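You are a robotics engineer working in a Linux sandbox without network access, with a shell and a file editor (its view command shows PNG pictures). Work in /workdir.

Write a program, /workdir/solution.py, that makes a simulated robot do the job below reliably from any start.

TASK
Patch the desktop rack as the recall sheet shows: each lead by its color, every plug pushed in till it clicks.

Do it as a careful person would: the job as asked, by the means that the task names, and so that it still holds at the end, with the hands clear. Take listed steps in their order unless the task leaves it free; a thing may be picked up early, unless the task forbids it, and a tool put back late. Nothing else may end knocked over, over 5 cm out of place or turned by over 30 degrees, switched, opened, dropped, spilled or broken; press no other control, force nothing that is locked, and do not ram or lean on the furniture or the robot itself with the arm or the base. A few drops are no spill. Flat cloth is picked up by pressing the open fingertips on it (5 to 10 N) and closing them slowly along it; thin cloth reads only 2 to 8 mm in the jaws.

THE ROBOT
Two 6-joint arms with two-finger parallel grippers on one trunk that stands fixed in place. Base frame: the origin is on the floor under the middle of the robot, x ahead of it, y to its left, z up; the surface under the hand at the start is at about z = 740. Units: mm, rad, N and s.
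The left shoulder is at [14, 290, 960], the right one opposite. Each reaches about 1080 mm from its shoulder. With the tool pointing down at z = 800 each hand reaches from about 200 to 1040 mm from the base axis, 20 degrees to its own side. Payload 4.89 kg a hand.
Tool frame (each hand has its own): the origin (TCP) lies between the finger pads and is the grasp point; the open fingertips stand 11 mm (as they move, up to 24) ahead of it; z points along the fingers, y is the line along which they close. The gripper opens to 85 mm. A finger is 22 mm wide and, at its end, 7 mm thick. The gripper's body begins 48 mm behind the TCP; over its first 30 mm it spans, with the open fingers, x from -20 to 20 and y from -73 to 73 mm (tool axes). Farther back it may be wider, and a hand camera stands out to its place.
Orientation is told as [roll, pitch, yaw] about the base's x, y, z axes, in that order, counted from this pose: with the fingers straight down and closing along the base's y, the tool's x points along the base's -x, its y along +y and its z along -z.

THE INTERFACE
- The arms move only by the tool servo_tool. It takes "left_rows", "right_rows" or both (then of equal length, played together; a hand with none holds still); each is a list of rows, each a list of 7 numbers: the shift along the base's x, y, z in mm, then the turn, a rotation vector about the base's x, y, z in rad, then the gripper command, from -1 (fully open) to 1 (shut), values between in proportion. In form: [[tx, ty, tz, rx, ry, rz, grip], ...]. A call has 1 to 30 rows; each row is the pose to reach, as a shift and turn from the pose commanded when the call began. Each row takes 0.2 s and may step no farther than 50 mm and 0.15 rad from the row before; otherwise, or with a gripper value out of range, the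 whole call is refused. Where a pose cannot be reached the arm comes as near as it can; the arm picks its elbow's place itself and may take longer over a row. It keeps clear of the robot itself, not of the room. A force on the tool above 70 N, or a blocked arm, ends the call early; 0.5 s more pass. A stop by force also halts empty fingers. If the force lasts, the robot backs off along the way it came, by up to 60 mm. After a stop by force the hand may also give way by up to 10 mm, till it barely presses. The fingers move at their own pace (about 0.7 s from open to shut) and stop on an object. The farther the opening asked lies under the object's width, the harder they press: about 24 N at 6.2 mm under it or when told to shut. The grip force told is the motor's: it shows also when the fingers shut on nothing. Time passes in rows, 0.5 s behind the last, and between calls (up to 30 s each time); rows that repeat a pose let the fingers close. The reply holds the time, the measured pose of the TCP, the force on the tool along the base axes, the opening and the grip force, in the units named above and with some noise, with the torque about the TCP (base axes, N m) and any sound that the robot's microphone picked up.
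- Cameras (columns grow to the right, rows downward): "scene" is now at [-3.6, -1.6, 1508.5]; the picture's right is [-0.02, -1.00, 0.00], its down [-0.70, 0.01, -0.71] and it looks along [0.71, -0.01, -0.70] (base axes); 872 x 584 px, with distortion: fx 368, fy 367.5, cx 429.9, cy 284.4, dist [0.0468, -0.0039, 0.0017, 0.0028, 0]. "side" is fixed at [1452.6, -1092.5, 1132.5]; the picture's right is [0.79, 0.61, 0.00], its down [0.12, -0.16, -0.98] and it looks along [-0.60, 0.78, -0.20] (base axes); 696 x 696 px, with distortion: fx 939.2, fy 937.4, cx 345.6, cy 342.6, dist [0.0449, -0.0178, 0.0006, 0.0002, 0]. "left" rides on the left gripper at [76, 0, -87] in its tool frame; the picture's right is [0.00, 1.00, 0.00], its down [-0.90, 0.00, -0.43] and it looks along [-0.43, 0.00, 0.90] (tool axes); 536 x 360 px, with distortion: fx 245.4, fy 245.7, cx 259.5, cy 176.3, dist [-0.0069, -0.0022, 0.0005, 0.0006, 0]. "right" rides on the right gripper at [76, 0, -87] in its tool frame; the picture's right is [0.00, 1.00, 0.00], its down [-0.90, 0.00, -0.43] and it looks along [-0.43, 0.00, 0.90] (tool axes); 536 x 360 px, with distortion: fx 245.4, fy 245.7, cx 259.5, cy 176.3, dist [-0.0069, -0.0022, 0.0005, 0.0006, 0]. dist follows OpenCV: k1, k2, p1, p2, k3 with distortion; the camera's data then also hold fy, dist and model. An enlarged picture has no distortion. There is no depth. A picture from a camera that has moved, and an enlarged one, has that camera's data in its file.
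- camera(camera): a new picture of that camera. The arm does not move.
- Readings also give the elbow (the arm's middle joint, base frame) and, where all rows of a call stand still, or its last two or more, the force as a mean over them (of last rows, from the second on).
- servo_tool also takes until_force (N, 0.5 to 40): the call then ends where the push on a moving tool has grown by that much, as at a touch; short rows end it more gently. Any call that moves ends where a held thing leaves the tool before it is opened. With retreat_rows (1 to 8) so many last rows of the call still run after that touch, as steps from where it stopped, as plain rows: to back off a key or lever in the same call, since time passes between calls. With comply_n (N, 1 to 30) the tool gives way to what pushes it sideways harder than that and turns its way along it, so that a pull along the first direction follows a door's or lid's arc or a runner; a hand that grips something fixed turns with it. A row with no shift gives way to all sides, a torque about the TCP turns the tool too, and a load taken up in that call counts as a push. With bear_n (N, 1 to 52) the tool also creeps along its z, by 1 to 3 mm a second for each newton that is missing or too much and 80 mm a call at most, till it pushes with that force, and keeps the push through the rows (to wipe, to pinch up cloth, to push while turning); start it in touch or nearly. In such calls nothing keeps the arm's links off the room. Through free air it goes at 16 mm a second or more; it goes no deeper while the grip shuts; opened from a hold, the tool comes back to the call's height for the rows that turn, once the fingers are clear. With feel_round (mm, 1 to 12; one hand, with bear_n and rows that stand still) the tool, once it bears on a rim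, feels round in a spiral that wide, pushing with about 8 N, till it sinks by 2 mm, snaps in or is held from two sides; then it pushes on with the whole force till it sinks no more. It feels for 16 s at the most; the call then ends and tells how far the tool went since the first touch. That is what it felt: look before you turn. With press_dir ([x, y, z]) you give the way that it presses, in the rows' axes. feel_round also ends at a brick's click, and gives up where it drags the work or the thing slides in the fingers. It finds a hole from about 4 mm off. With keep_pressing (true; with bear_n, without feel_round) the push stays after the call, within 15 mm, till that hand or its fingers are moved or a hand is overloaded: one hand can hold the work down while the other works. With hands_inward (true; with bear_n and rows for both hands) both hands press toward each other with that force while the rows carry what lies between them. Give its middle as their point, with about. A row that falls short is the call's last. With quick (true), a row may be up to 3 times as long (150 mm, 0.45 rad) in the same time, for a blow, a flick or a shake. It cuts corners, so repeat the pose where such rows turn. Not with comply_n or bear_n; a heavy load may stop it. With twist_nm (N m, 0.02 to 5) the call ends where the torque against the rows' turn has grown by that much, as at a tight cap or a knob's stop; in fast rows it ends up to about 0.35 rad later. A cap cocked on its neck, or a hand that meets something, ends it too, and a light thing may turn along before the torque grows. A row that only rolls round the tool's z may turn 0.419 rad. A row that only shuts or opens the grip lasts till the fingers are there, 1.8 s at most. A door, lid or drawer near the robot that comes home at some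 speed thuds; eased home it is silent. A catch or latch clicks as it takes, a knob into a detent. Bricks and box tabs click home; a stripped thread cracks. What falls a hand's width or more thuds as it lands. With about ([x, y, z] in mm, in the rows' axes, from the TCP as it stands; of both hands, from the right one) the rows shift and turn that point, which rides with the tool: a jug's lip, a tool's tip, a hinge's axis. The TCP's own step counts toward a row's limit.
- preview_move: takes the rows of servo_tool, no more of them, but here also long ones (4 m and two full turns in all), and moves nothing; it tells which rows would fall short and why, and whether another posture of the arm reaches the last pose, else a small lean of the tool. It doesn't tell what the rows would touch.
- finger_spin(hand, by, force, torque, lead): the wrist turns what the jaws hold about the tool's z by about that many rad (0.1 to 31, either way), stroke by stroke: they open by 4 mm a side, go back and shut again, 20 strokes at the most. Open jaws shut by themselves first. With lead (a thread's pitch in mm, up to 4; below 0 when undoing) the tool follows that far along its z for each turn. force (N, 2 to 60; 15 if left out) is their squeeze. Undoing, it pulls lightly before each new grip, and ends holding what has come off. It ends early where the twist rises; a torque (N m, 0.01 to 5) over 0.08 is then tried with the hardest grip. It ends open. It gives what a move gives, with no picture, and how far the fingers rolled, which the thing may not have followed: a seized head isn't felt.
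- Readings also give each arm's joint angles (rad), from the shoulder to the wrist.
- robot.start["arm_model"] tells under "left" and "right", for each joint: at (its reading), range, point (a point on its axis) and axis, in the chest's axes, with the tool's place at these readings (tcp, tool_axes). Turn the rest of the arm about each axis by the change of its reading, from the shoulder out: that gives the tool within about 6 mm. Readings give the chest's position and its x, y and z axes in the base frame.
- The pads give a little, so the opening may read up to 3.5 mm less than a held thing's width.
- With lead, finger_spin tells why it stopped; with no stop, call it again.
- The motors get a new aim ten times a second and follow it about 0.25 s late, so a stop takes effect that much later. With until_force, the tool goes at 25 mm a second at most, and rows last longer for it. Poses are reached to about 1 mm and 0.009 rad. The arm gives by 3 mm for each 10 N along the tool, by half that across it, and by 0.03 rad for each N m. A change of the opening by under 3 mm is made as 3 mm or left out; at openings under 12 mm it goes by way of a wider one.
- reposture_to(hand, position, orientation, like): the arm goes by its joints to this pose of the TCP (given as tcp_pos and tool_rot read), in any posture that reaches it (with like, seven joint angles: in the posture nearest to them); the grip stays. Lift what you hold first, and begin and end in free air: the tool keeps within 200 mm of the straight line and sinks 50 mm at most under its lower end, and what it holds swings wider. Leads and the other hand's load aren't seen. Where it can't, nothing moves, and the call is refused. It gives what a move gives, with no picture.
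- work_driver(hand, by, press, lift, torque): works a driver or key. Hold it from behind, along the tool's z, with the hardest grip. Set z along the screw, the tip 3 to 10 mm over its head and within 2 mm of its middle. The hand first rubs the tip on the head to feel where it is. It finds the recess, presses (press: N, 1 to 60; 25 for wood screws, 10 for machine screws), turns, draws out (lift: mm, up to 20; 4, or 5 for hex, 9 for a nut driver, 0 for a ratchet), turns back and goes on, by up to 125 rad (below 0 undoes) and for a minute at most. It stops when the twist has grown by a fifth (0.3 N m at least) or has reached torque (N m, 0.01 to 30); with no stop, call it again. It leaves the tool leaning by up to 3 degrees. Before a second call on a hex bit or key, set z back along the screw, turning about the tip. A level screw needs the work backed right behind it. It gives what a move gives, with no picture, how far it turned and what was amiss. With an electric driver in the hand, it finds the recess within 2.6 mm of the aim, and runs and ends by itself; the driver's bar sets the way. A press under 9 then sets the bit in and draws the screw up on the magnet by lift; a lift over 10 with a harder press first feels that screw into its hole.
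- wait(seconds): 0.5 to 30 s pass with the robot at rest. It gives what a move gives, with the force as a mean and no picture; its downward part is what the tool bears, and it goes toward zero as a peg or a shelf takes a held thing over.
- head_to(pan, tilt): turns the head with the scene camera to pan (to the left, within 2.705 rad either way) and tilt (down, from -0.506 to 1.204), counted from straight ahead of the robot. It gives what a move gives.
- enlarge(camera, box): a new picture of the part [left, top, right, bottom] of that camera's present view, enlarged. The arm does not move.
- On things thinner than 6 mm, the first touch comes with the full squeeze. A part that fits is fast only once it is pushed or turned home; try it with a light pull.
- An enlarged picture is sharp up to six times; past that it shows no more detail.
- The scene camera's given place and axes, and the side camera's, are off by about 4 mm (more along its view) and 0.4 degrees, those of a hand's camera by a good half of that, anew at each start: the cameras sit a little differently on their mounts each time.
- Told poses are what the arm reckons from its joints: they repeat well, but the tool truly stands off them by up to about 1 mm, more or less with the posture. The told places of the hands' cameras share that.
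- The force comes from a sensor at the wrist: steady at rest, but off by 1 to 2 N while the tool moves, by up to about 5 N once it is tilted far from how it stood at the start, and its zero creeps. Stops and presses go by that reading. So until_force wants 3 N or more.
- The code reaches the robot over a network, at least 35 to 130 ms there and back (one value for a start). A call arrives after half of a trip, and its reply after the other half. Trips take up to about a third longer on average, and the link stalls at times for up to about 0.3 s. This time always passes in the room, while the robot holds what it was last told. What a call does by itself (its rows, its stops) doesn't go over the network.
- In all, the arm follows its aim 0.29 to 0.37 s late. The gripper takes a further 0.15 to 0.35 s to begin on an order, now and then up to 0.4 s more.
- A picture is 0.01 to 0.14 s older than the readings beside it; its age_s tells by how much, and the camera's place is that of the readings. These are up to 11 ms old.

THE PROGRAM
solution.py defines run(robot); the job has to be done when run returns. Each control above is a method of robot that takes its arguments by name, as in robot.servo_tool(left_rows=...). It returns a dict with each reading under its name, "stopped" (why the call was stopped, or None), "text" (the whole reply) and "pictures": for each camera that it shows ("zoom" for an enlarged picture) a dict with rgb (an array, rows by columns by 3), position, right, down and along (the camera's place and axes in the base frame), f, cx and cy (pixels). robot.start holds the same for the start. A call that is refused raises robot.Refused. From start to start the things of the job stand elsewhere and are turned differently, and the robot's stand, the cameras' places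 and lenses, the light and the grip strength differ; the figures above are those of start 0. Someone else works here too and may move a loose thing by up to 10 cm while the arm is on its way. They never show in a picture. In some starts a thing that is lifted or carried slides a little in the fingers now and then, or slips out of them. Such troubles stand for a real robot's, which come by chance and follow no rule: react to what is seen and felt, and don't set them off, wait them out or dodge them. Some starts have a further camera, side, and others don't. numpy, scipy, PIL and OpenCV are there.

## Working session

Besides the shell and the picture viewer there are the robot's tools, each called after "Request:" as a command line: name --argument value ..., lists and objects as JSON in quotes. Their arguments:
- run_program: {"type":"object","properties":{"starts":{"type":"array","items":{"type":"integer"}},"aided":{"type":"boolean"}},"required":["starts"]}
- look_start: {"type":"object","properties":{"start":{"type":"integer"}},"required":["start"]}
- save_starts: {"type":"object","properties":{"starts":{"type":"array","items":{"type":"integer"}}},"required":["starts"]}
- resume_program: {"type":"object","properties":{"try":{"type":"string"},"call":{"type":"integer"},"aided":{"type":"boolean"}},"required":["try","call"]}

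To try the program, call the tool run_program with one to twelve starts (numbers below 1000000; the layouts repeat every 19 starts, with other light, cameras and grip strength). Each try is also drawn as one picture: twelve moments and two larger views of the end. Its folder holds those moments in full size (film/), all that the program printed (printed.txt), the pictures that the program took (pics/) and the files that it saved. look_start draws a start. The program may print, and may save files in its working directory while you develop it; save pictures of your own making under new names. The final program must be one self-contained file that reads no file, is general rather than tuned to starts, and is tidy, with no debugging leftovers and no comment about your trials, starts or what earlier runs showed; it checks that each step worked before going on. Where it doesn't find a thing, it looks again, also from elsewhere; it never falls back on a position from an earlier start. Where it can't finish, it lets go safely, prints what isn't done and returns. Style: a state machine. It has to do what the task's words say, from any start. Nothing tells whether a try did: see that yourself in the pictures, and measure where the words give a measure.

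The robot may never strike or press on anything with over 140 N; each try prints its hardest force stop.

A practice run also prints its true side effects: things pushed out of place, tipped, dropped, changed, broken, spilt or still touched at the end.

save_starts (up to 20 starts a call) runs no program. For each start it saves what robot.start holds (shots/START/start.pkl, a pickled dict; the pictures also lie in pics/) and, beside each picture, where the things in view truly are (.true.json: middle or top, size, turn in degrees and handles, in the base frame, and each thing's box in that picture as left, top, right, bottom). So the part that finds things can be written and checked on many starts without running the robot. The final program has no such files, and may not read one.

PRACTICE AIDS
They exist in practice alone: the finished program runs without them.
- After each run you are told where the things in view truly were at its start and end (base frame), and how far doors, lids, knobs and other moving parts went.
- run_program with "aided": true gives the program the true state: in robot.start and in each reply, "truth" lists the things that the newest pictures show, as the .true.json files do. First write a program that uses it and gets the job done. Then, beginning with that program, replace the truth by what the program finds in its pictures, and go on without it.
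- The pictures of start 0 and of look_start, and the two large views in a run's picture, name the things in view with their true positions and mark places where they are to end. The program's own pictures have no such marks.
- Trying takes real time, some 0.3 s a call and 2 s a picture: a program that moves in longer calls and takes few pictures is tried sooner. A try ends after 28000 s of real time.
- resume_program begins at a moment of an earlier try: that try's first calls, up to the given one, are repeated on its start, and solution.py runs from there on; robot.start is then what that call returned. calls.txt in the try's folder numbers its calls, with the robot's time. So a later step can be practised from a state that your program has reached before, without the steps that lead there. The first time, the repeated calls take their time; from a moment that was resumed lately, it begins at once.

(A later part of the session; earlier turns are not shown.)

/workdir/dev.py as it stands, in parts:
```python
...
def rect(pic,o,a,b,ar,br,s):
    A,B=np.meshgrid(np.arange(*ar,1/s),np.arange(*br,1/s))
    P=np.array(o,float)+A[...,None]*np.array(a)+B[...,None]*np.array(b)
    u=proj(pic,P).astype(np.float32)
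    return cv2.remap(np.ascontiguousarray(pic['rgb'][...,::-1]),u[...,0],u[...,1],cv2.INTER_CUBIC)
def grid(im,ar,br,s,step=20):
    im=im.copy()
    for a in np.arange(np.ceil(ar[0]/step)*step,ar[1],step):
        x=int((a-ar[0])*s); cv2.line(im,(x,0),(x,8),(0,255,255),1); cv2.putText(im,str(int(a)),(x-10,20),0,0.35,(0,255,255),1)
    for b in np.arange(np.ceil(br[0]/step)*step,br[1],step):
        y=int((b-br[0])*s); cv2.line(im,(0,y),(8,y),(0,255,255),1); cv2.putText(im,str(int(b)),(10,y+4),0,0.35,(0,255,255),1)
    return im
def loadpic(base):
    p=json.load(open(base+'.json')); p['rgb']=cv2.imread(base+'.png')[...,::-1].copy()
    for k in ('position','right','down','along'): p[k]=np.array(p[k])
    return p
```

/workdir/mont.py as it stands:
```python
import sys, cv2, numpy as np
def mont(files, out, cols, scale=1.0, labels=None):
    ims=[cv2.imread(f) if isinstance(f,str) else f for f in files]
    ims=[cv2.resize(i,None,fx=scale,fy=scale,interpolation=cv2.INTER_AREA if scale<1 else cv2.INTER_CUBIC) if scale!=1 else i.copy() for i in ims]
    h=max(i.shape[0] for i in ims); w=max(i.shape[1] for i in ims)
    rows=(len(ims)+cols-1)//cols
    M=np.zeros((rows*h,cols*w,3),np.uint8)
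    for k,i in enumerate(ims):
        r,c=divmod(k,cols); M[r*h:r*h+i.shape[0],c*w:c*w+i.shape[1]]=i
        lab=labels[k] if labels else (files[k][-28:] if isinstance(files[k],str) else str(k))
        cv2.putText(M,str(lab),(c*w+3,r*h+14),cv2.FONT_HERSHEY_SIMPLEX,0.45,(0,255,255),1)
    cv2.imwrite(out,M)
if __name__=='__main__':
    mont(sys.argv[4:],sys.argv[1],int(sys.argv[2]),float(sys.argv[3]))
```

View /workdir/view/m.png

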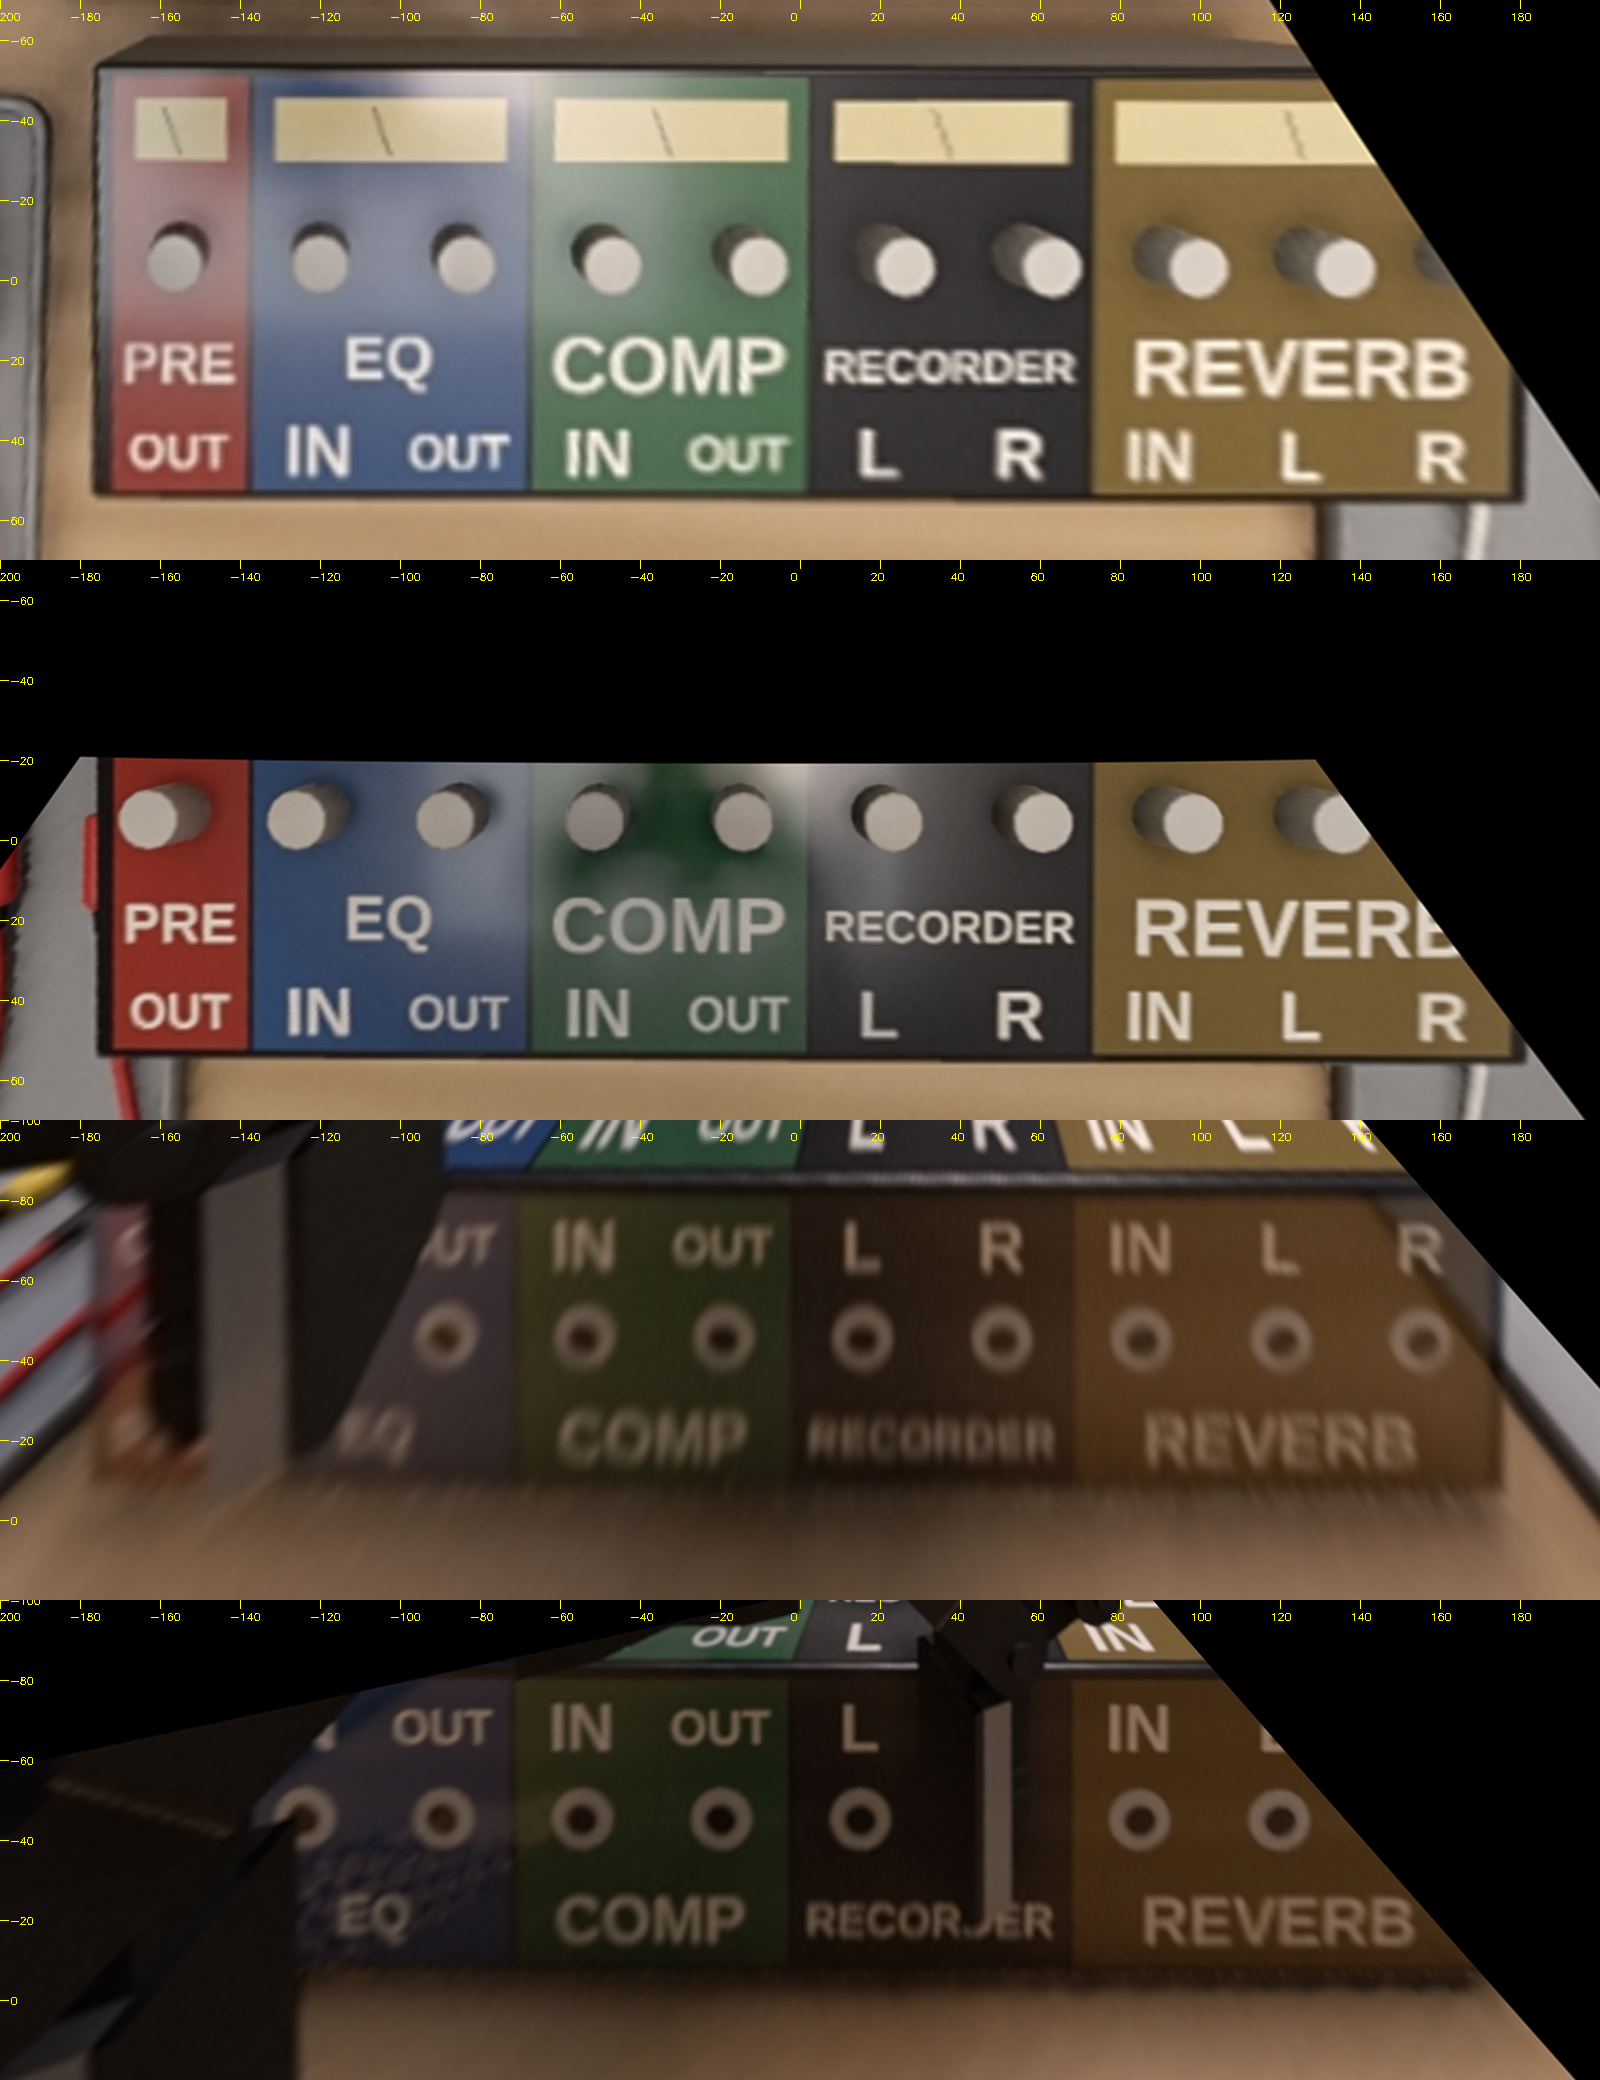

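```bash
cd /workdir; python3 - <<'E'
from dev import *
out=[]
for k in ('021_zoom','020_left'):
    p=loadpic(f'runs/002_start0/pics/{k}')
    out.append(grid(rect(p,[699,225,751.3],[1,0,0],[0,1,0],(-50,60),(-35,35),8),(-50,60),(-35,35),8,10))
cv2.imwrite('view/m.png',np.hstack(out))
E
cat > lib0.py <<'E'
import numpy as np, pickle, time
from scipy.spatial.transform import Rotation as Rot
R0=np.diag([-1.,1,-1])
def rot(rpy): return Rot.from_euler('xyz',rpy).as_matrix()@R0
def rv(v): return Rot.from_rotvec(v).as_matrix()
def grip(w): return float(np.clip(1-2*w/85,-1,1))
class B:
    def __init__(s,robot):
        s.robot=robot; s.r=robot.start; s.g={'left':-1,'right':-1}; s.log=[]
    def pose(s,h): return np.array(s.r[h+'_tcp_pos']), rot(s.r[h+'_tool_rot'])
    def servo(s,h,rows,**k):
        s.r=s.robot.servo_tool(**{h+'_rows':[[float(x) for x in r] for r in rows]},**k); return s.r
    def move(s,h,p,R=None,w=None,step=35,**k):
        p0,Ra=s.pose(h); d=np.array(p)-p0
        v=np.zeros(3) if R is None else Rot.from_matrix(R@Ra.T).as_rotvec()
        if w is not None: s.g[h]=grip(w)
        n=int(max(1,np.ceil(np.linalg.norm(d)/step),np.ceil(np.linalg.norm(v)/0.14)))
        return s.servo(h,[list(d*i/n)+list(v*i/n)+[s.g[h]] for i in range(1,n+1)],**k)
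    def shift(s,h,d,n=1,**k):
        return s.servo(h,[list(np.array(d)*i/n)+[0,0,0,s.g[h]] for i in range(1,n+1)],**k)
    def jaw(s,h,w):
        s.g[h]=grip(w); return s.servo(h,[[0]*6+[s.g[h]]]*3)
    def pic(s,h,box=None):
        r=s.robot.camera(camera=h) if box is None else s.robot.enlarge(camera=h,box=box)
        r['arm']=dict(s.r); s.log.append(r); return r
    def truth(s,cam='scene'):
        r=s.robot.camera(camera=cam); T=r['truth']; return T['things'] if isinstance(T,dict) else T
    def show(s,h,tag=''):
        r=s.r; extra=[l for l in r['text'].split('\n') if not l.startswith(('left','right','chest','head','time'))]
        print(tag,r['time'],r[h+'_tcp_pos'],r[h+'_tool_rot'],'F',r[h+'_contact_force'],'T',r[h+'_ft_torque'],'w',r[h+'_width'],r[h+'_grasp_force'],r['stopped'],extra)
    def save(s): pickle.dump(s.log,open('log.pkl','wb'))
E
cat lib0.py > solution.py; cat >> solution.py <<'E'
def run(robot):
    b=B(robot); h='right'
    b.move('left',[500,420,1120])
    yaw=np.radians(-3); ax=np.array([np.cos(yaw),np.sin(yaw),0])
    c=np.array([699,-267,751.3])
    G=c+ax*(-6+24)
    R=rot([0,0,yaw])
    b.move(h,G+[0,0,200],R,w=30); b.show(h)
    b.move(h,G+[0,0,40],R); b.move(h,G+[0,0,40],R); b.show(h)
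    b.pic(h)
    b.shift(h,[0,0,-30],10,until_force=3); b.show(h,'touch')
    b.shift(h,[0,0,2]); b.show(h)
    b.jaw(h,0); b.show(h,'grip')
    b.pic(h)
    b.shift(h,[0,0,40],3); b.show(h)
    b.pic(h); b.pic(h,[170,110,350,230])
    ry=np.radians(-2); n=np.array([np.cos(ry),np.sin(ry),0]); a=np.array([-np.sin(ry),np.cos(ry),0])
    J=np.array([720,-44,785])+55*n-157.5*a
    R=rot([0,0,ry])
    P=J+n*(30+24+10)+[0,0,19]
    b.move(h,[P[0],G[1],P[2]+5],R,step=15); b.show(h)
    b.move(h,P,R,step=15); b.move(h,P,R); b.show(h)
    b.pic(h); b.pic(h,[170,110,350,230]); b.pic('side',[200,370,440,530]); b.pic('scene')
    for i in range(24):
        b.shift(h,-2*n); b.show(h,i)
        if b.r[h+'_contact_force'][0]>35: break
    b.pic(h); b.pic('side',[200,370,440,530])
    b.jaw(h,22); b.show(h)
    b.shift(h,[0,0,80],4); b.show(h)
    print([t for t in b.pic(h)['truth']])
    b.pic('side',[200,370,440,530])
    b.save()
E
```

```text
(no output)
```

View /workdir/view/m.png

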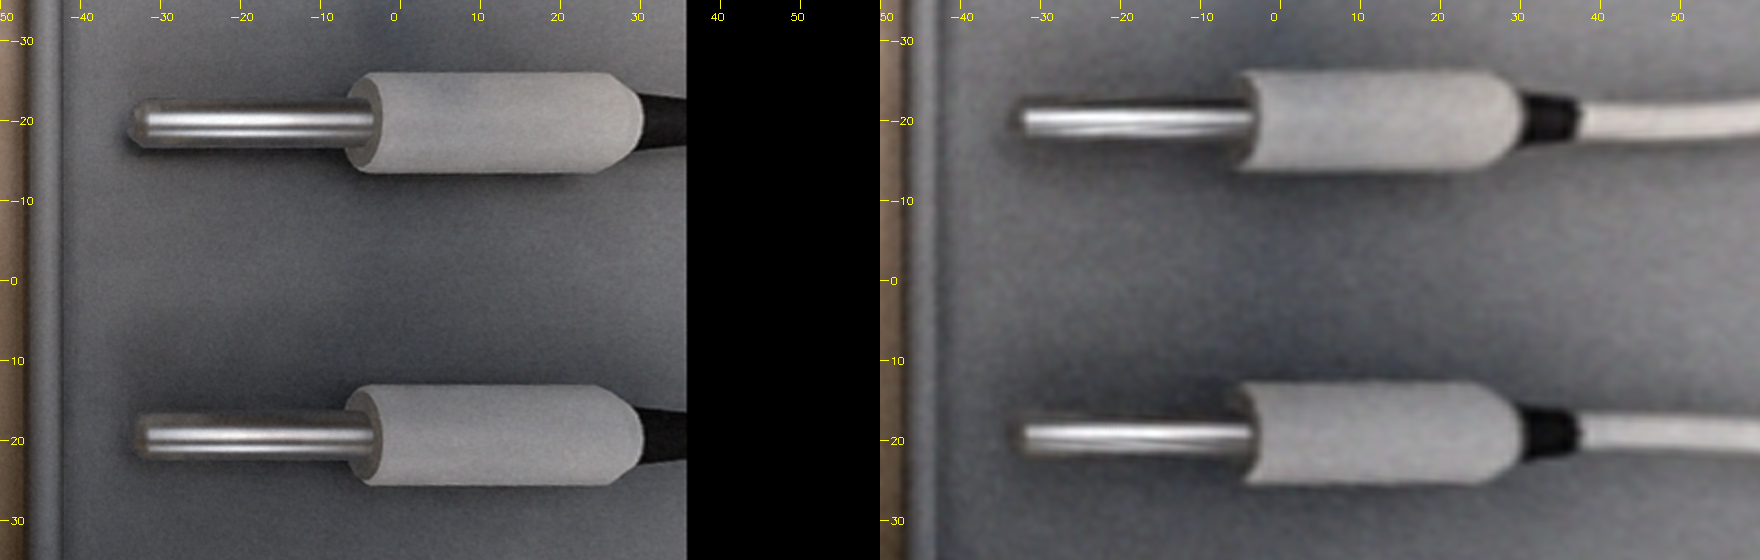

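Request:
run_program --starts '[0]' --aided true

```text
start 0: the program ran to its end; ended at 50 s after 49 calls; force stops 1, the hardest at 70 N; side effects: none; picture: runs/004_start0/film.png
truly, at the start (base frame, mm): red lead middle [823.0, -293.0, 748.0]; red plug middle [697.0, -307.0, 751.0], turned 87.0 degrees; red plug middle [699.0, -267.0, 751.0], turned 87.0 degrees; yellow lead middle [819.0, -370.0, 748.0]; yellow plug middle [693.0, -383.0, 751.0], turned 87.0 degrees; yellow plug middle [695.0, -343.0, 751.0], turned 87.0 degrees; green lead middle [815.0, -445.0, 748.0]; green plug middle [690.0, -459.0, 751.0], turned 87.0 degrees; green plug middle [692.0, -419.0, 751.0], turned 87.0 degrees; white lead middle [824.0, 225.0, 748.0]; white plug middle [699.0, 205.0, 751.0], turned 90.0 degrees; white plug middle [699.0, 245.0, 751.0], turned 90.0 degrees; blue lead middle [824.0, 325.0, 748.0]; blue plug middle [699.0, 305.0, 751.0], turned 90.0 degrees; blue plug middle [699.0, 345.0, 751.0], turned 90.0 degrees; recall sheet middle [525.0, -50.0, 873.0], turned 90.0 degrees
truly, at the end (base frame, mm): red lead middle [823.0, -293.0, 748.0]; red plug middle [697.0, -307.0, 751.0], turned 87.0 degrees; red plug middle [699.0, -267.0, 751.0], turned 87.0 degrees; yellow lead middle [819.0, -370.0, 748.0]; yellow plug middle [693.0, -383.0, 751.0], turned 87.0 degrees; yellow plug middle [695.0, -343.0, 751.0], turned 87.0 degrees; green lead middle [815.0, -445.0, 748.0]; green plug middle [690.0, -459.0, 751.0], turned 87.0 degrees; green plug middle [692.0, -419.0, 751.0], turned 87.0 degrees; white lead middle [824.0, 225.0, 748.0]; white plug middle [699.0, 205.0, 751.0], turned 90.0 degrees; white plug middle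 [699.0, 245.0, 751.0], turned 90.0 degrees; blue lead middle [824.0, 325.0, 748.0]; blue plug middle [699.0, 305.0, 751.0], turned 90.0 degrees; blue plug middle [699.0, 345.0, 751.0], turned 90.0 degrees; desktop rack middle [720.0, -44.0, 786.0], turned 88.0 degrees
 0.1 None ['stops so far: 1, the hardest at 70 N']
[{'name': 'red lead', 'centre': [823.0, -293.0, 748.0], 'corners': [[733.0, -269.0, 751.0], [731.0, -309.0, 751.0], [894.0, -315.0, 747.0], [895.0, -271.0, 747.0]], 'top_z': 751.0}, {'name': 'red plug', 'centre': [697.0, -307.0, 751.0], 'size': [13.0, 13.0, 72.0], 'yaw': 87.0, 'tilt': 90, 'foot_top_z': [745.0, 758.0]}, {'name': 'red plug', 'centre': [699.0, -267.0, 751.0], 'size': [13.0, 13.0, 72.0], 'yaw': 87.0, 'tilt': 90, 'foot_top_z': [745.0, 758.0]}, {'name': 'yellow lead', 'centre': [819.0, -370.0, 748.0], 'corners': [[729.0, -345.0, 751.0], [727.0, -385.0, 751.0], [888.0, -398.0, 747.0], [889.0, -350.0, 747.0]], 'top_z': 751.0}, {'name': 'yellow plug', 'centre': [693.0, -383.0, 751.0], 'size': [13.0, 13.0, 72.0], 'yaw': 87.0, 'tilt': 90, 'foot_top_z': [745.0, 758.0]}, {'name': 'yellow plug', 'centre': [695.0, -343.0, 751.0], 'size': [13.0, 13.0, 72.0], 'yaw': 87.0, 'tilt': 90, 'foot_top_z': [745.0, 758.0]}, {'name': 'green lead', 'centre': [815.0, -445.0, 748.0], 'corners': [[726.0, -421.0, 751.0], [724.0, -460.0, 751.0], [889.0, -469.0, 747.0], [888.0, -430.0, 747.0]], 'top_z': 751.0}, {'name': 'green plug', 'centre': [690.0, -459.0, 751.0], 'size': [13.0, 13.0, 72.0], 'yaw': 87.0, 'tilt': 90, 'foot_top_z': [745.0, 758.0]}, {'name': 'green plug', 'centre': [692.0, -419.0, 751.0], 'size': [13.0, 13.0, 72.0], 'yaw': 87.0, 'tilt': 90, 'foot_top_z': [745.0, 758.0]}, {'name': 'white lead', 'centre': [824.0, 225.0, 748.0], 'corners': [[733.0, 245.0, 751.0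], [733.0, 205.0, 751.0], [898.0, 204.0, 747.0], [896.0, 243.0, 747.0]], 'top_z': 751.0}, {'name': 'white plug', 'centre': [699.0, 205.0, 751.0], 'size': [13.0, 13.0, 72.0], 'yaw': 90.0, 'tilt': 90, 'foot_top_z': [745.0, 758.0]}, {'name': 'white plug', 'centre': [699.0, 245.0, 751.0], 'size': [13.0, 13.0, 72.0], 'yaw': 90.0, 'tilt': 90, 'foot_top_z': [745.0, 758.0]}, {'name': 'blue lead', 'centre': [824.0, 325.0, 748.0], 'corners': [[895.0, 351.0, 747.0], [733.0, 345.0, 751.0], [733.0, 305.0, 751.0], [895.0, 307.0, 747.0]], 'top_z': 751.0}, {'name': 'blue plug', 'centre': [699.0, 305.0, 751.0], 'size': [13.0, 13.0, 72.0], 'yaw': 90.0, 'tilt': 90, 'foot_top_z': [745.0, 758.0]}, {'name': 'blue plug', 'centre': [699.0, 345.0, 751.0], 'size': [13.0, 13.0, 72.0], 'yaw': 90.0, 'tilt': 90, 'foot_top_z': [745.0, 758.0]}, {'name': 'desktop rack', 'centre': [720.0, -44.0, 786.0], 'size': [360.0, 110.0, 93.0], 'yaw': 88.0, 'tilt': 0, 'foot_top_z': [740.0, 833.0]}]
```

```bash
cd /workdir; head -14 runs/004_start0/printed.txt | cut -c1-260; ls runs/004_start0/pics | grep png | tr '\n' ' '; python3 mont.py view/m.png 3 0.9 $(ls runs/004_start0/pics/*.png | grep -v 000_ | head -6)
```

```text
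 5.4 [716.8, -268.0, 951.6] [-0.002, -0.002, -0.053] F [0.0, 0.0, 0.7] T [0.0, 0.01, -0.01] w 29.7 0.0 None []
 8.4 [717.6, -268.3, 798.7] [0.018, 0.0, -0.051] F [-1.5, -1.5, 15.7] T [0.74, 0.13, 0.09] w 29.9 1.6 None ['stops so far: 1, the hardest at 70 N']
touch 9.7 [717.9, -269.0, 798.2] [0.01, 0.0, -0.049] F [0.2, -2.1, 1.5] T [0.11, 0.09, 0.01] w 29.2 0.1 stopped in row 2 (right hand): the force on the tool changed by as much as was asked; the commanded pose now lies on the row's line, as far along as the too
 10.8 [716.6, -267.7, 800.1] [0.0, 0.0, -0.058] F [0.3, 0.1, 0.8] T [0.01, 0.04, 0.0] w 29.7 0.3 None ['stops so far: 1, the hardest at 70 N']
grip 12.8 [716.6, -267.7, 800.3] [0.0, 0.0, -0.058] F [-0.2, 0.1, 0.7] T [-0.01, -0.03, 0.0] w 0.0 19.7 None ['stops so far: 1, the hardest at 70 N']
 14.4 [716.3, -267.8, 839.8] [0.0, 0.0, -0.058] F [1.1, 0.1, -0.1] T [0.01, 0.17, -0.01] w 0.0 19.7 None ['stops so far: 1, the hardest at 70 N']
 17.4 [834.1, -268.0, 809.1] [-0.002, 0.005, -0.032] F [0.0, 0.1, 0.5] T [-0.02, 0.0, 0.0] w 0.0 19.1 None ['stops so far: 1, the hardest at 70 N']
 20.3 [833.2, -205.2, 803.8] [-0.002, 0.003, -0.04] F [0.1, -0.2, 0.5] T [0.03, 0.02, 0.0] w 0.0 19.0 None ['stops so far: 1, the hardest at 70 N']
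0 22.1 [831.0, -205.4, 803.8] [-0.002, 0.003, -0.04] F [0.3, 0.0, 0.2] T [0.03, 0.04, -0.01] w 0.0 19.7 None ['stops so far: 1, the hardest at 70 N']
1 23.1 [829.0, -205.2, 803.5] [-0.002, 0.003, -0.04] F [0.6, -0.2, 0.5] T [0.06, 0.08, 0.01] w 0.0 18.8 None ['stops so far: 1, the hardest at 70 N']
2 24.2 [826.9, -205.2, 803.7] [-0.002, 0.003, -0.04] F [0.5, 0.3, 0.2] T [-0.02, 0.08, 0.0] w 0.0 19.2 None ['stops so far: 1, the hardest at 70 N']
3 25.2 [825.2, -205.2, 803.8] [-0.002, 0.003, -0.04] F [0.4, -0.4, 0.4] T [0.07, 0.07, -0.01] w 0.0 19.1 None ['stops so far: 1, the hardest at 70 N']
4 26.3 [822.7, -204.9, 803.8] [-0.002, 0.003, -0.04] F [0.8, 0.5, 0.4] T [-0.05, 0.11, 0.0] w 0.0 19.6 None ['stops so far: 1, the hardest at 70 N']
5 27.3 [820.6, -205.0, 803.6] [-0.002, 0.003, -0.04] F [0.5, 0.2, 0.5] T [0.0, 0.07, -0.01] w 0.0 19.2 None ['stops so far: 1, the hardest at 70 N']
000_left.png 000_right.png 000_scene.png 000_side.png 006_right.png 011_right.png 013_right.png 014_zoom.png 019_right.png 020_zoom.png 021_zoom.png 022_scene.png 051_right.png 052_zoom.png 056_right.png 057_zoom.png 
```

View /workdir/view/m.png

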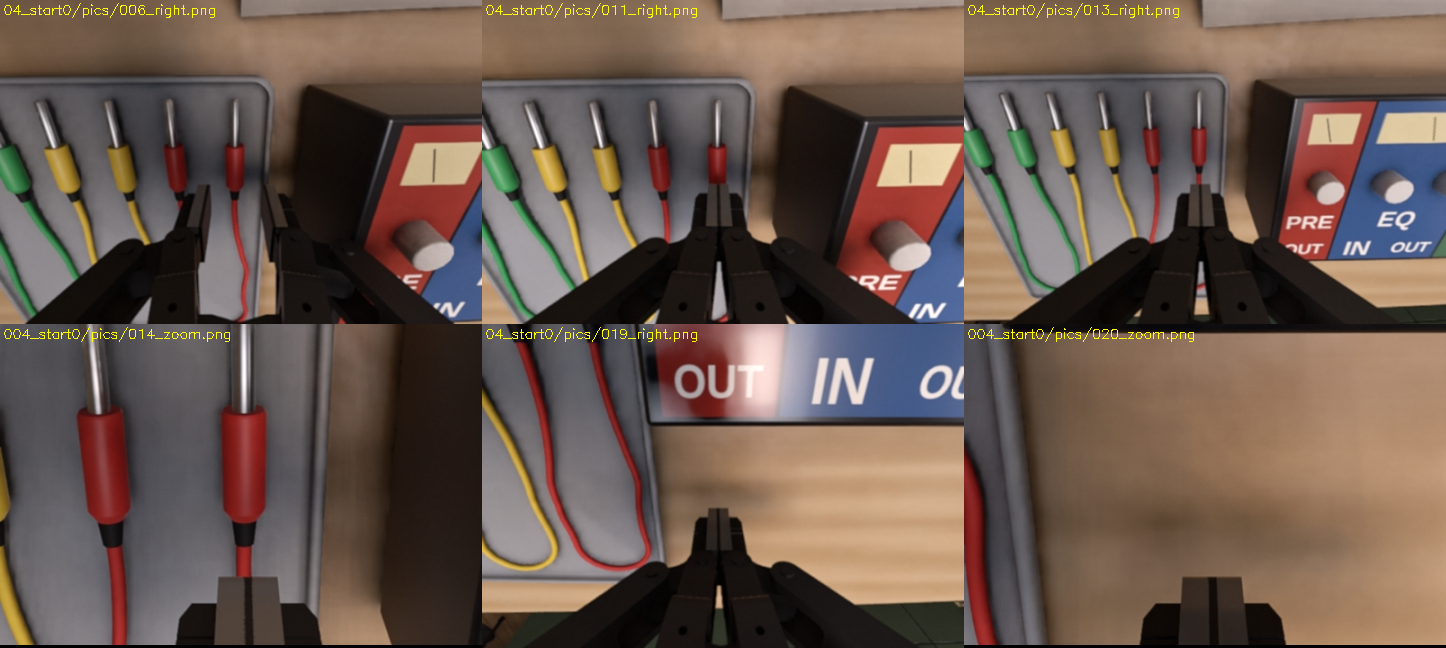

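```bash
cd /workdir; cat lib0.py > solution.py; cat >> solution.py <<'E'
def run(robot):
    b=B(robot); h='right'
    b.move('left',[500,520,1200])
    b.move(h,[560,-300,1200])
    v=np.array([560,0,1200.])-robot.start['pictures']['scene']['position']; v/=np.linalg.norm(v)
    z=np.array([0,1.,0]); x=-v; x=x-z*(x@z); x/=np.linalg.norm(x)
    R=np.array([x,np.cross(z,x),z]).T
    b.r=robot.head_to(pan=0,tilt=0.5)
    b.move(h,[560,60,1200],R,w=13); b.move(h,[560,60,1200],R); b.show(h)
    box=[330,215,540,355]
    b.pic('scene',box)
    b.jaw(h,30); b.pic('scene',box)
    b.jaw(h,13)
    b.move(h,[560,60,1200],R@rv([0,0,np.pi/2])); b.show(h)
    b.pic('scene',box)
    b.save()
E
```

```text
(no output)
```

Request:
run_program --starts '[0]'

```text
start 0: the program ran to its end; ended at 18 s after 11 calls; force stops 0; side effects: none; picture: runs/005_start0/film.png
truly, at the start (base frame, mm): red lead middle [823.0, -293.0, 748.0]; red plug middle [697.0, -307.0, 751.0], turned 87.0 degrees; red plug middle [699.0, -267.0, 751.0], turned 87.0 degrees; yellow lead middle [819.0, -370.0, 748.0]; yellow plug middle [693.0, -383.0, 751.0], turned 87.0 degrees; yellow plug middle [695.0, -343.0, 751.0], turned 87.0 degrees; green lead middle [815.0, -445.0, 748.0]; green plug middle [690.0, -459.0, 751.0], turned 87.0 degrees; green plug middle [692.0, -419.0, 751.0], turned 87.0 degrees; white lead middle [824.0, 225.0, 748.0]; white plug middle [699.0, 205.0, 751.0], turned 90.0 degrees; white plug middle [699.0, 245.0, 751.0], turned 90.0 degrees; blue lead middle [824.0, 325.0, 748.0]; blue plug middle [699.0, 305.0, 751.0], turned 90.0 degrees; blue plug middle [699.0, 345.0, 751.0], turned 90.0 degrees; recall sheet middle [525.0, -50.0,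 873.0], turned 90.0 degrees
truly, at the end (base frame, mm): red lead middle [823.0, -293.0, 748.0]; red plug middle [697.0, -307.0, 751.0], turned 87.0 degrees; red plug middle [699.0, -267.0, 751.0], turned 87.0 degrees; yellow lead middle [819.0, -370.0, 748.0]; yellow plug middle [693.0, -383.0, 751.0], turned 87.0 degrees; yellow plug middle [695.0, -343.0, 751.0], turned 87.0 degrees; green lead middle [815.0, -445.0, 748.0]; green plug middle [690.0, -459.0, 751.0], turned 87.0 degrees; green plug middle [692.0, -419.0, 751.0], turned 87.0 degrees; white lead middle [824.0, 225.0, 748.0]; white plug middle [699.0, 205.0, 751.0], turned 90.0 degrees; white plug middle [699.0, 245.0, 751.0], turned 90.0 degrees; blue lead middle [824.0, 325.0, 748.0]; blue plug middle [699.0, 305.0, 751.0], turned 90.0 degrees; blue plug middle [699.0, 345.0, 751.0], turned 90.0 degrees; recall sheet middle [525.0, -50.0, 873.0], turned 90.0 degrees
 11.0 [560.0, 60.2, 1200.7] [1.578, 0.501, 0.003] F [0.7, 1.5, 0.3] T [0.02, 0.22, 0.21] w 12.9 0.0 None []
 18.2 [559.9, 58.4, 1200.3] [-1.215, 1.468, -2.778] F [0.1, 2.2, 0.0] T [0.06, 0.23, 0.09] w 12.9 0.1 None []
```

```bash
cd /workdir; cat runs/005_start0/printed.txt; python3 - <<'E'
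from dev import *
from lib0 import rot
L=pickle.load(open('runs/005_start0/log.pkl','rb'))
out=[]
for k,r in enumerate(L):
    p=r['pictures']['zoom']; a=r['arm']; t=np.array(a['right_tcp_pos']); R=rot(a['right_tool_rot'])
    im=rect(p,t,R[:,1] if k<2 else R[:,0],R[:,2],(-100,110),(-200,40),3.2)
    im=(255*(im/255.)**0.5).astype(np.uint8)
    out.append(grid(im,(-100,110),(-200,40),3.2,10 if 0 else 20))
cv2.imwrite('view/m.png',np.hstack(out))
E
```

```text
 11.0 [560.0, 60.2, 1200.7] [1.578, 0.501, 0.003] F [0.7, 1.5, 0.3] T [0.02, 0.22, 0.21] w 12.9 0.0 None []
 18.2 [559.9, 58.4, 1200.3] [-1.215, 1.468, -2.778] F [0.1, 2.2, 0.0] T [0.06, 0.23, 0.09] w 12.9 0.1 None []
```

View /workdir/view/m.png

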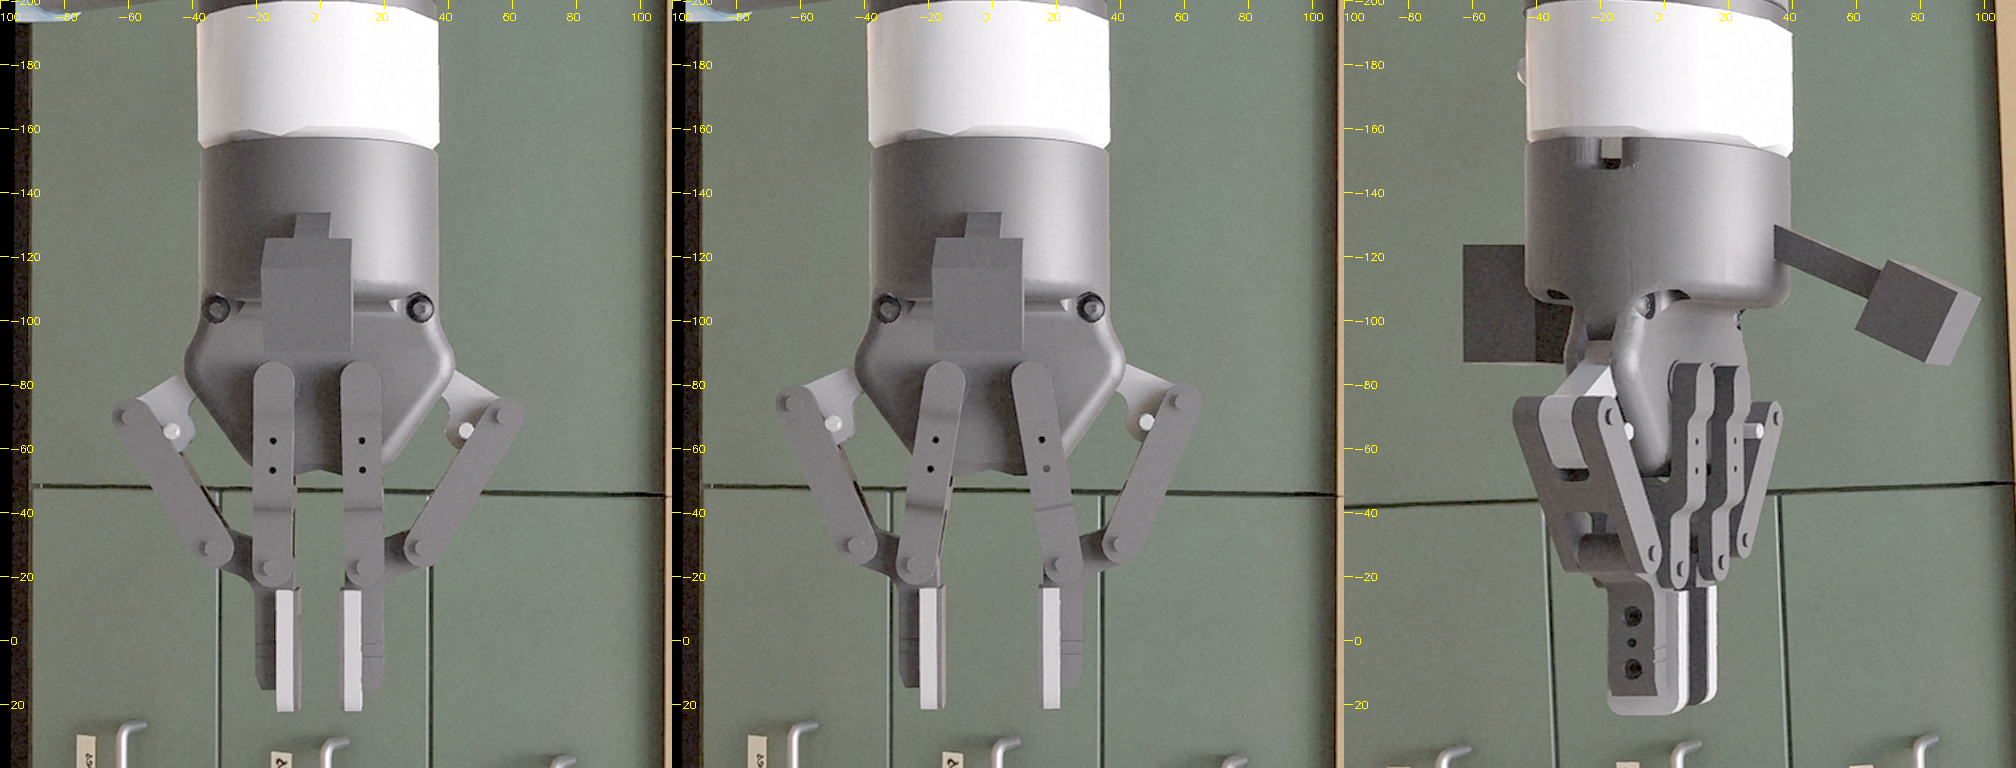

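```bash
cd /workdir; cat lib0.py > solution.py; cat >> solution.py <<'E'
def run(robot):
    b=B(robot); h='right'
    b.move('left',[500,420,1120])
    yaw=np.radians(-3); ax=np.array([np.cos(yaw),np.sin(yaw),0])
    c=np.array([697,-307,751.3])
    G=c+ax*(-6+24)
    R=rot([0,0,yaw])
    b.move(h,G+[0,0,200],R,w=24); b.show(h)
    b.move(h,G+[0,0,35],R); b.move(h,G+[0,0,35],R); b.show(h)
    b.pic(h)
    b.shift(h,[0,0,-24],12,until_force=3); b.show(h,'touch')
    b.shift(h,[0,0,1]); b.show(h)
    b.jaw(h,0); b.show(h,'grip')
    b.pic(h)
    b.shift(h,[0,0,40],3); b.show(h)
    b.pic(h); b.pic(h,[170,110,350,230])
    ry=np.radians(-2); n=np.array([np.cos(ry),np.sin(ry),0]); a=np.array([-np.sin(ry),np.cos(ry),0])
    J=np.array([720,-44,785])+55*n-157.5*a
    R=rot([0,0,ry])
    P=J+n*(30+24+10)+[0,0,17.5]
    b.move(h,[P[0],G[1],P[2]+5],R,step=15); b.show(h)
    b.move(h,P,R,step=15); b.move(h,P,R); b.show(h)
    b.pic(h); b.pic(h,[170,110,350,230]); b.pic('side',[200,370,440,530]); b.pic('scene')
    for i in range(26):
        b.shift(h,-2*n); b.show(h,i)
        if b.r[h+'_contact_force'][0]>35: break
    b.pic(h); b.pic('side',[200,370,440,530])
    b.jaw(h,22); b.show(h)
    b.shift(h,[0,0,80],4); b.show(h)
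    b.pic(h)
    b.pic('side',[200,370,440,530])
    b.save()
E
```

```text
(no output)
```

Request:
run_program --starts '[0]'

```text
start 0: the program ran to its end; ended at 55 s after 51 calls; force stops 0; side effects: none; picture: runs/006_start0/film.png
truly, at the start (base frame, mm): red lead middle [823.0, -293.0, 748.0]; red plug middle [697.0, -307.0, 751.0], turned 87.0 degrees; red plug middle [699.0, -267.0, 751.0], turned 87.0 degrees; yellow lead middle [819.0, -370.0, 748.0]; yellow plug middle [693.0, -383.0, 751.0], turned 87.0 degrees; yellow plug middle [695.0, -343.0, 751.0], turned 87.0 degrees; green lead middle [815.0, -445.0, 748.0]; green plug middle [690.0, -459.0, 751.0], turned 87.0 degrees; green plug middle [692.0, -419.0, 751.0], turned 87.0 degrees; white lead middle [824.0, 225.0, 748.0]; white plug middle [699.0, 205.0, 751.0], turned 90.0 degrees; white plug middle [699.0, 245.0, 751.0], turned 90.0 degrees; blue lead middle [824.0, 325.0, 748.0]; blue plug middle [699.0, 305.0, 751.0], turned 90.0 degrees; blue plug middle [699.0, 345.0, 751.0], turned 90.0 degrees; recall sheet middle [525.0, -50.0, 873.0], turned 90.0 degrees
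truly, at the end (base frame, mm): red lead middle [842.0, -266.0, 761.0]; red plug middle [769.0, -205.0, 784.0], turned 87.0 degrees; red plug middle [708.0, -278.0, 751.0], turned 93.0 degrees; yellow lead middle [819.0, -370.0, 748.0]; yellow plug middle [693.0, -383.0, 751.0], turned 87.0 degrees; yellow plug middle [695.0, -343.0, 751.0], turned 87.0 degrees; green lead middle [815.0, -445.0, 748.0]; green plug middle [690.0, -459.0, 751.0], turned 87.0 degrees; green plug middle [692.0, -419.0, 751.0], turned 87.0 degrees; white lead middle [824.0, 225.0, 748.0]; white plug middle [699.0, 205.0, 751.0], turned 90.0 degrees; white plug middle [699.0, 245.0, 751.0], turned 90.0 degrees; blue lead middle [824.0, 325.0, 748.0]; blue plug middle [699.0, 305.0, 751.0], turned 90.0 degrees; blue plug middle [699.0, 345.0, 751.0], turned 90.0 degrees; desktop rack middle [717.0, -44.0, 786.0], turned 87.0 degrees
.035] F [0.3, 0.0, 0.4] T [-0.01, 0.04, -0.01] w 12.9 24.1 None []
7 30.8 [817.5, -204.9, 802.7] [0.001, 0.002, -0.035] F [0.3, 0.0, 1.0] T [0.01, 0.09, -0.03] w 12.9 23.9 None []
8 31.8 [815.0, -205.0, 802.7] [0.001, 0.002, -0.035] F [0.0, 0.6, 0.7] T [-0.08, 0.03, -0.01] w 12.9 23.8 None []
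9 32.9 [813.2, -205.0, 802.6] [0.003, 0.002, -0.035] F [1.1, -0.1, 0.6] T [0.05, 0.07, -0.02] w 12.9 24.3 None []
10 33.9 [812.2, -205.0, 803.1] [0.003, -0.002, -0.035] F [3.7, 0.2, 0.1] T [0.03, 0.01, -0.05] w 12.9 23.6 None []
11 35.0 [810.9, -205.0, 803.2] [0.004, -0.003, -0.037] F [6.2, 0.3, 1.1] T [0.05, 0.0, -0.05] w 12.9 23.2 None []
12 36.0 [807.8, -204.9, 802.8] [0.003, 0.0, -0.037] F [3.2, 0.4, 1.5] T [0.05, 0.04, -0.06] w 12.9 24.1 None []
13 37.1 [806.3, -204.9, 802.9] [0.003, 0.0, -0.037] F [3.7, 0.5, 1.5] T [0.03, 0.12, -0.05] w 12.9 24.4 None []
14 38.1 [805.1, -204.9, 803.0] [0.003, -0.004, -0.037] F [6.1, 1.1, 1.0] T [-0.05, 0.11, -0.06] w 12.9 24.5 None []
15 39.2 [804.1, -204.7, 803.1] [0.004, -0.007, -0.036] F [9.6, 0.9, 0.8] T [0.03, -0.04, -0.07] w 12.9 24.6 None []
16 40.2 [803.2, -204.8, 803.4] [0.003, -0.011, -0.038] F [13.6, 1.5, -0.3] T [0.0, -0.17, -0.09] w 12.9 24.2 None []
17 41.2 [802.1, -204.6, 803.4] [0.002, -0.011, -0.037] F [16.2, -0.5, -1.0] T [-0.03, -0.09, -0.06] w 12.9 24.0 None []
18 42.3 [798.1, -204.4, 803.4] [0.001, -0.007, -0.035] F [9.8, -0.7, 0.1] T [-0.03, 0.02, 0.0] w 12.9 24.1 None []
19 43.3 [796.2, -204.6, 803.3] [0.001, -0.007, -0.035] F [9.5, -0.8, 0.1] T [-0.06, -0.06, 0.02] w 12.9 23.8 None []
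20 44.4 [794.0, -204.4, 803.3] [0.001, -0.007, -0.035] F [9.4, -0.9, -0.4] T [-0.05, -0.06, 0.0] w 12.9 23.5 None []
21 45.4 [792.2, -204.4, 803.1] [0.001, -0.009, -0.035] F [10.0, -1.3, -0.3] T [0.02, 0.01, 0.01] w 12.9 23.4 None ['heard: snap']
22 46.6 [791.9, -204.5, 803.3] [0.002, -0.012, -0.035] F [14.5, -0.7, -1.1] T [-0.03, -0.11, -0.01] w 12.9 23.6 None []
23 47.6 [789.8, -204.5, 803.6] [0.002, -0.012, -0.036] F [15.5, -1.7, -1.0] T [0.0, -0.18, -0.04] w 12.9 24.0 None []
24 48.7 [787.8, -205.2, 803.1] [0.0, -0.011, -0.038] F [16.6, -1.3, -1.2] T [-0.07, -0.09, -0.06] w 12.9 23.3 None []
25 49.7 [786.0, -205.3, 803.2] [0.0, -0.014, -0.038] F [15.9, -3.4, -0.9] T [-0.02, -0.18, -0.07] w 12.9 23.9 None []
 52.9 [786.1, -205.4, 803.1] [0.0, -0.012, -0.04] F [0.7, 0.1, 0.5] T [0.01, 0.09, 0.0] w 22.3 0.0 None []
 54.6 [781.2, -203.2, 882.0] [0.0, 0.002, -0.033] F [0.4, 0.0, -0.2] T [0.02, 0.07, -0.03] w 22.3 0.0 None []
```

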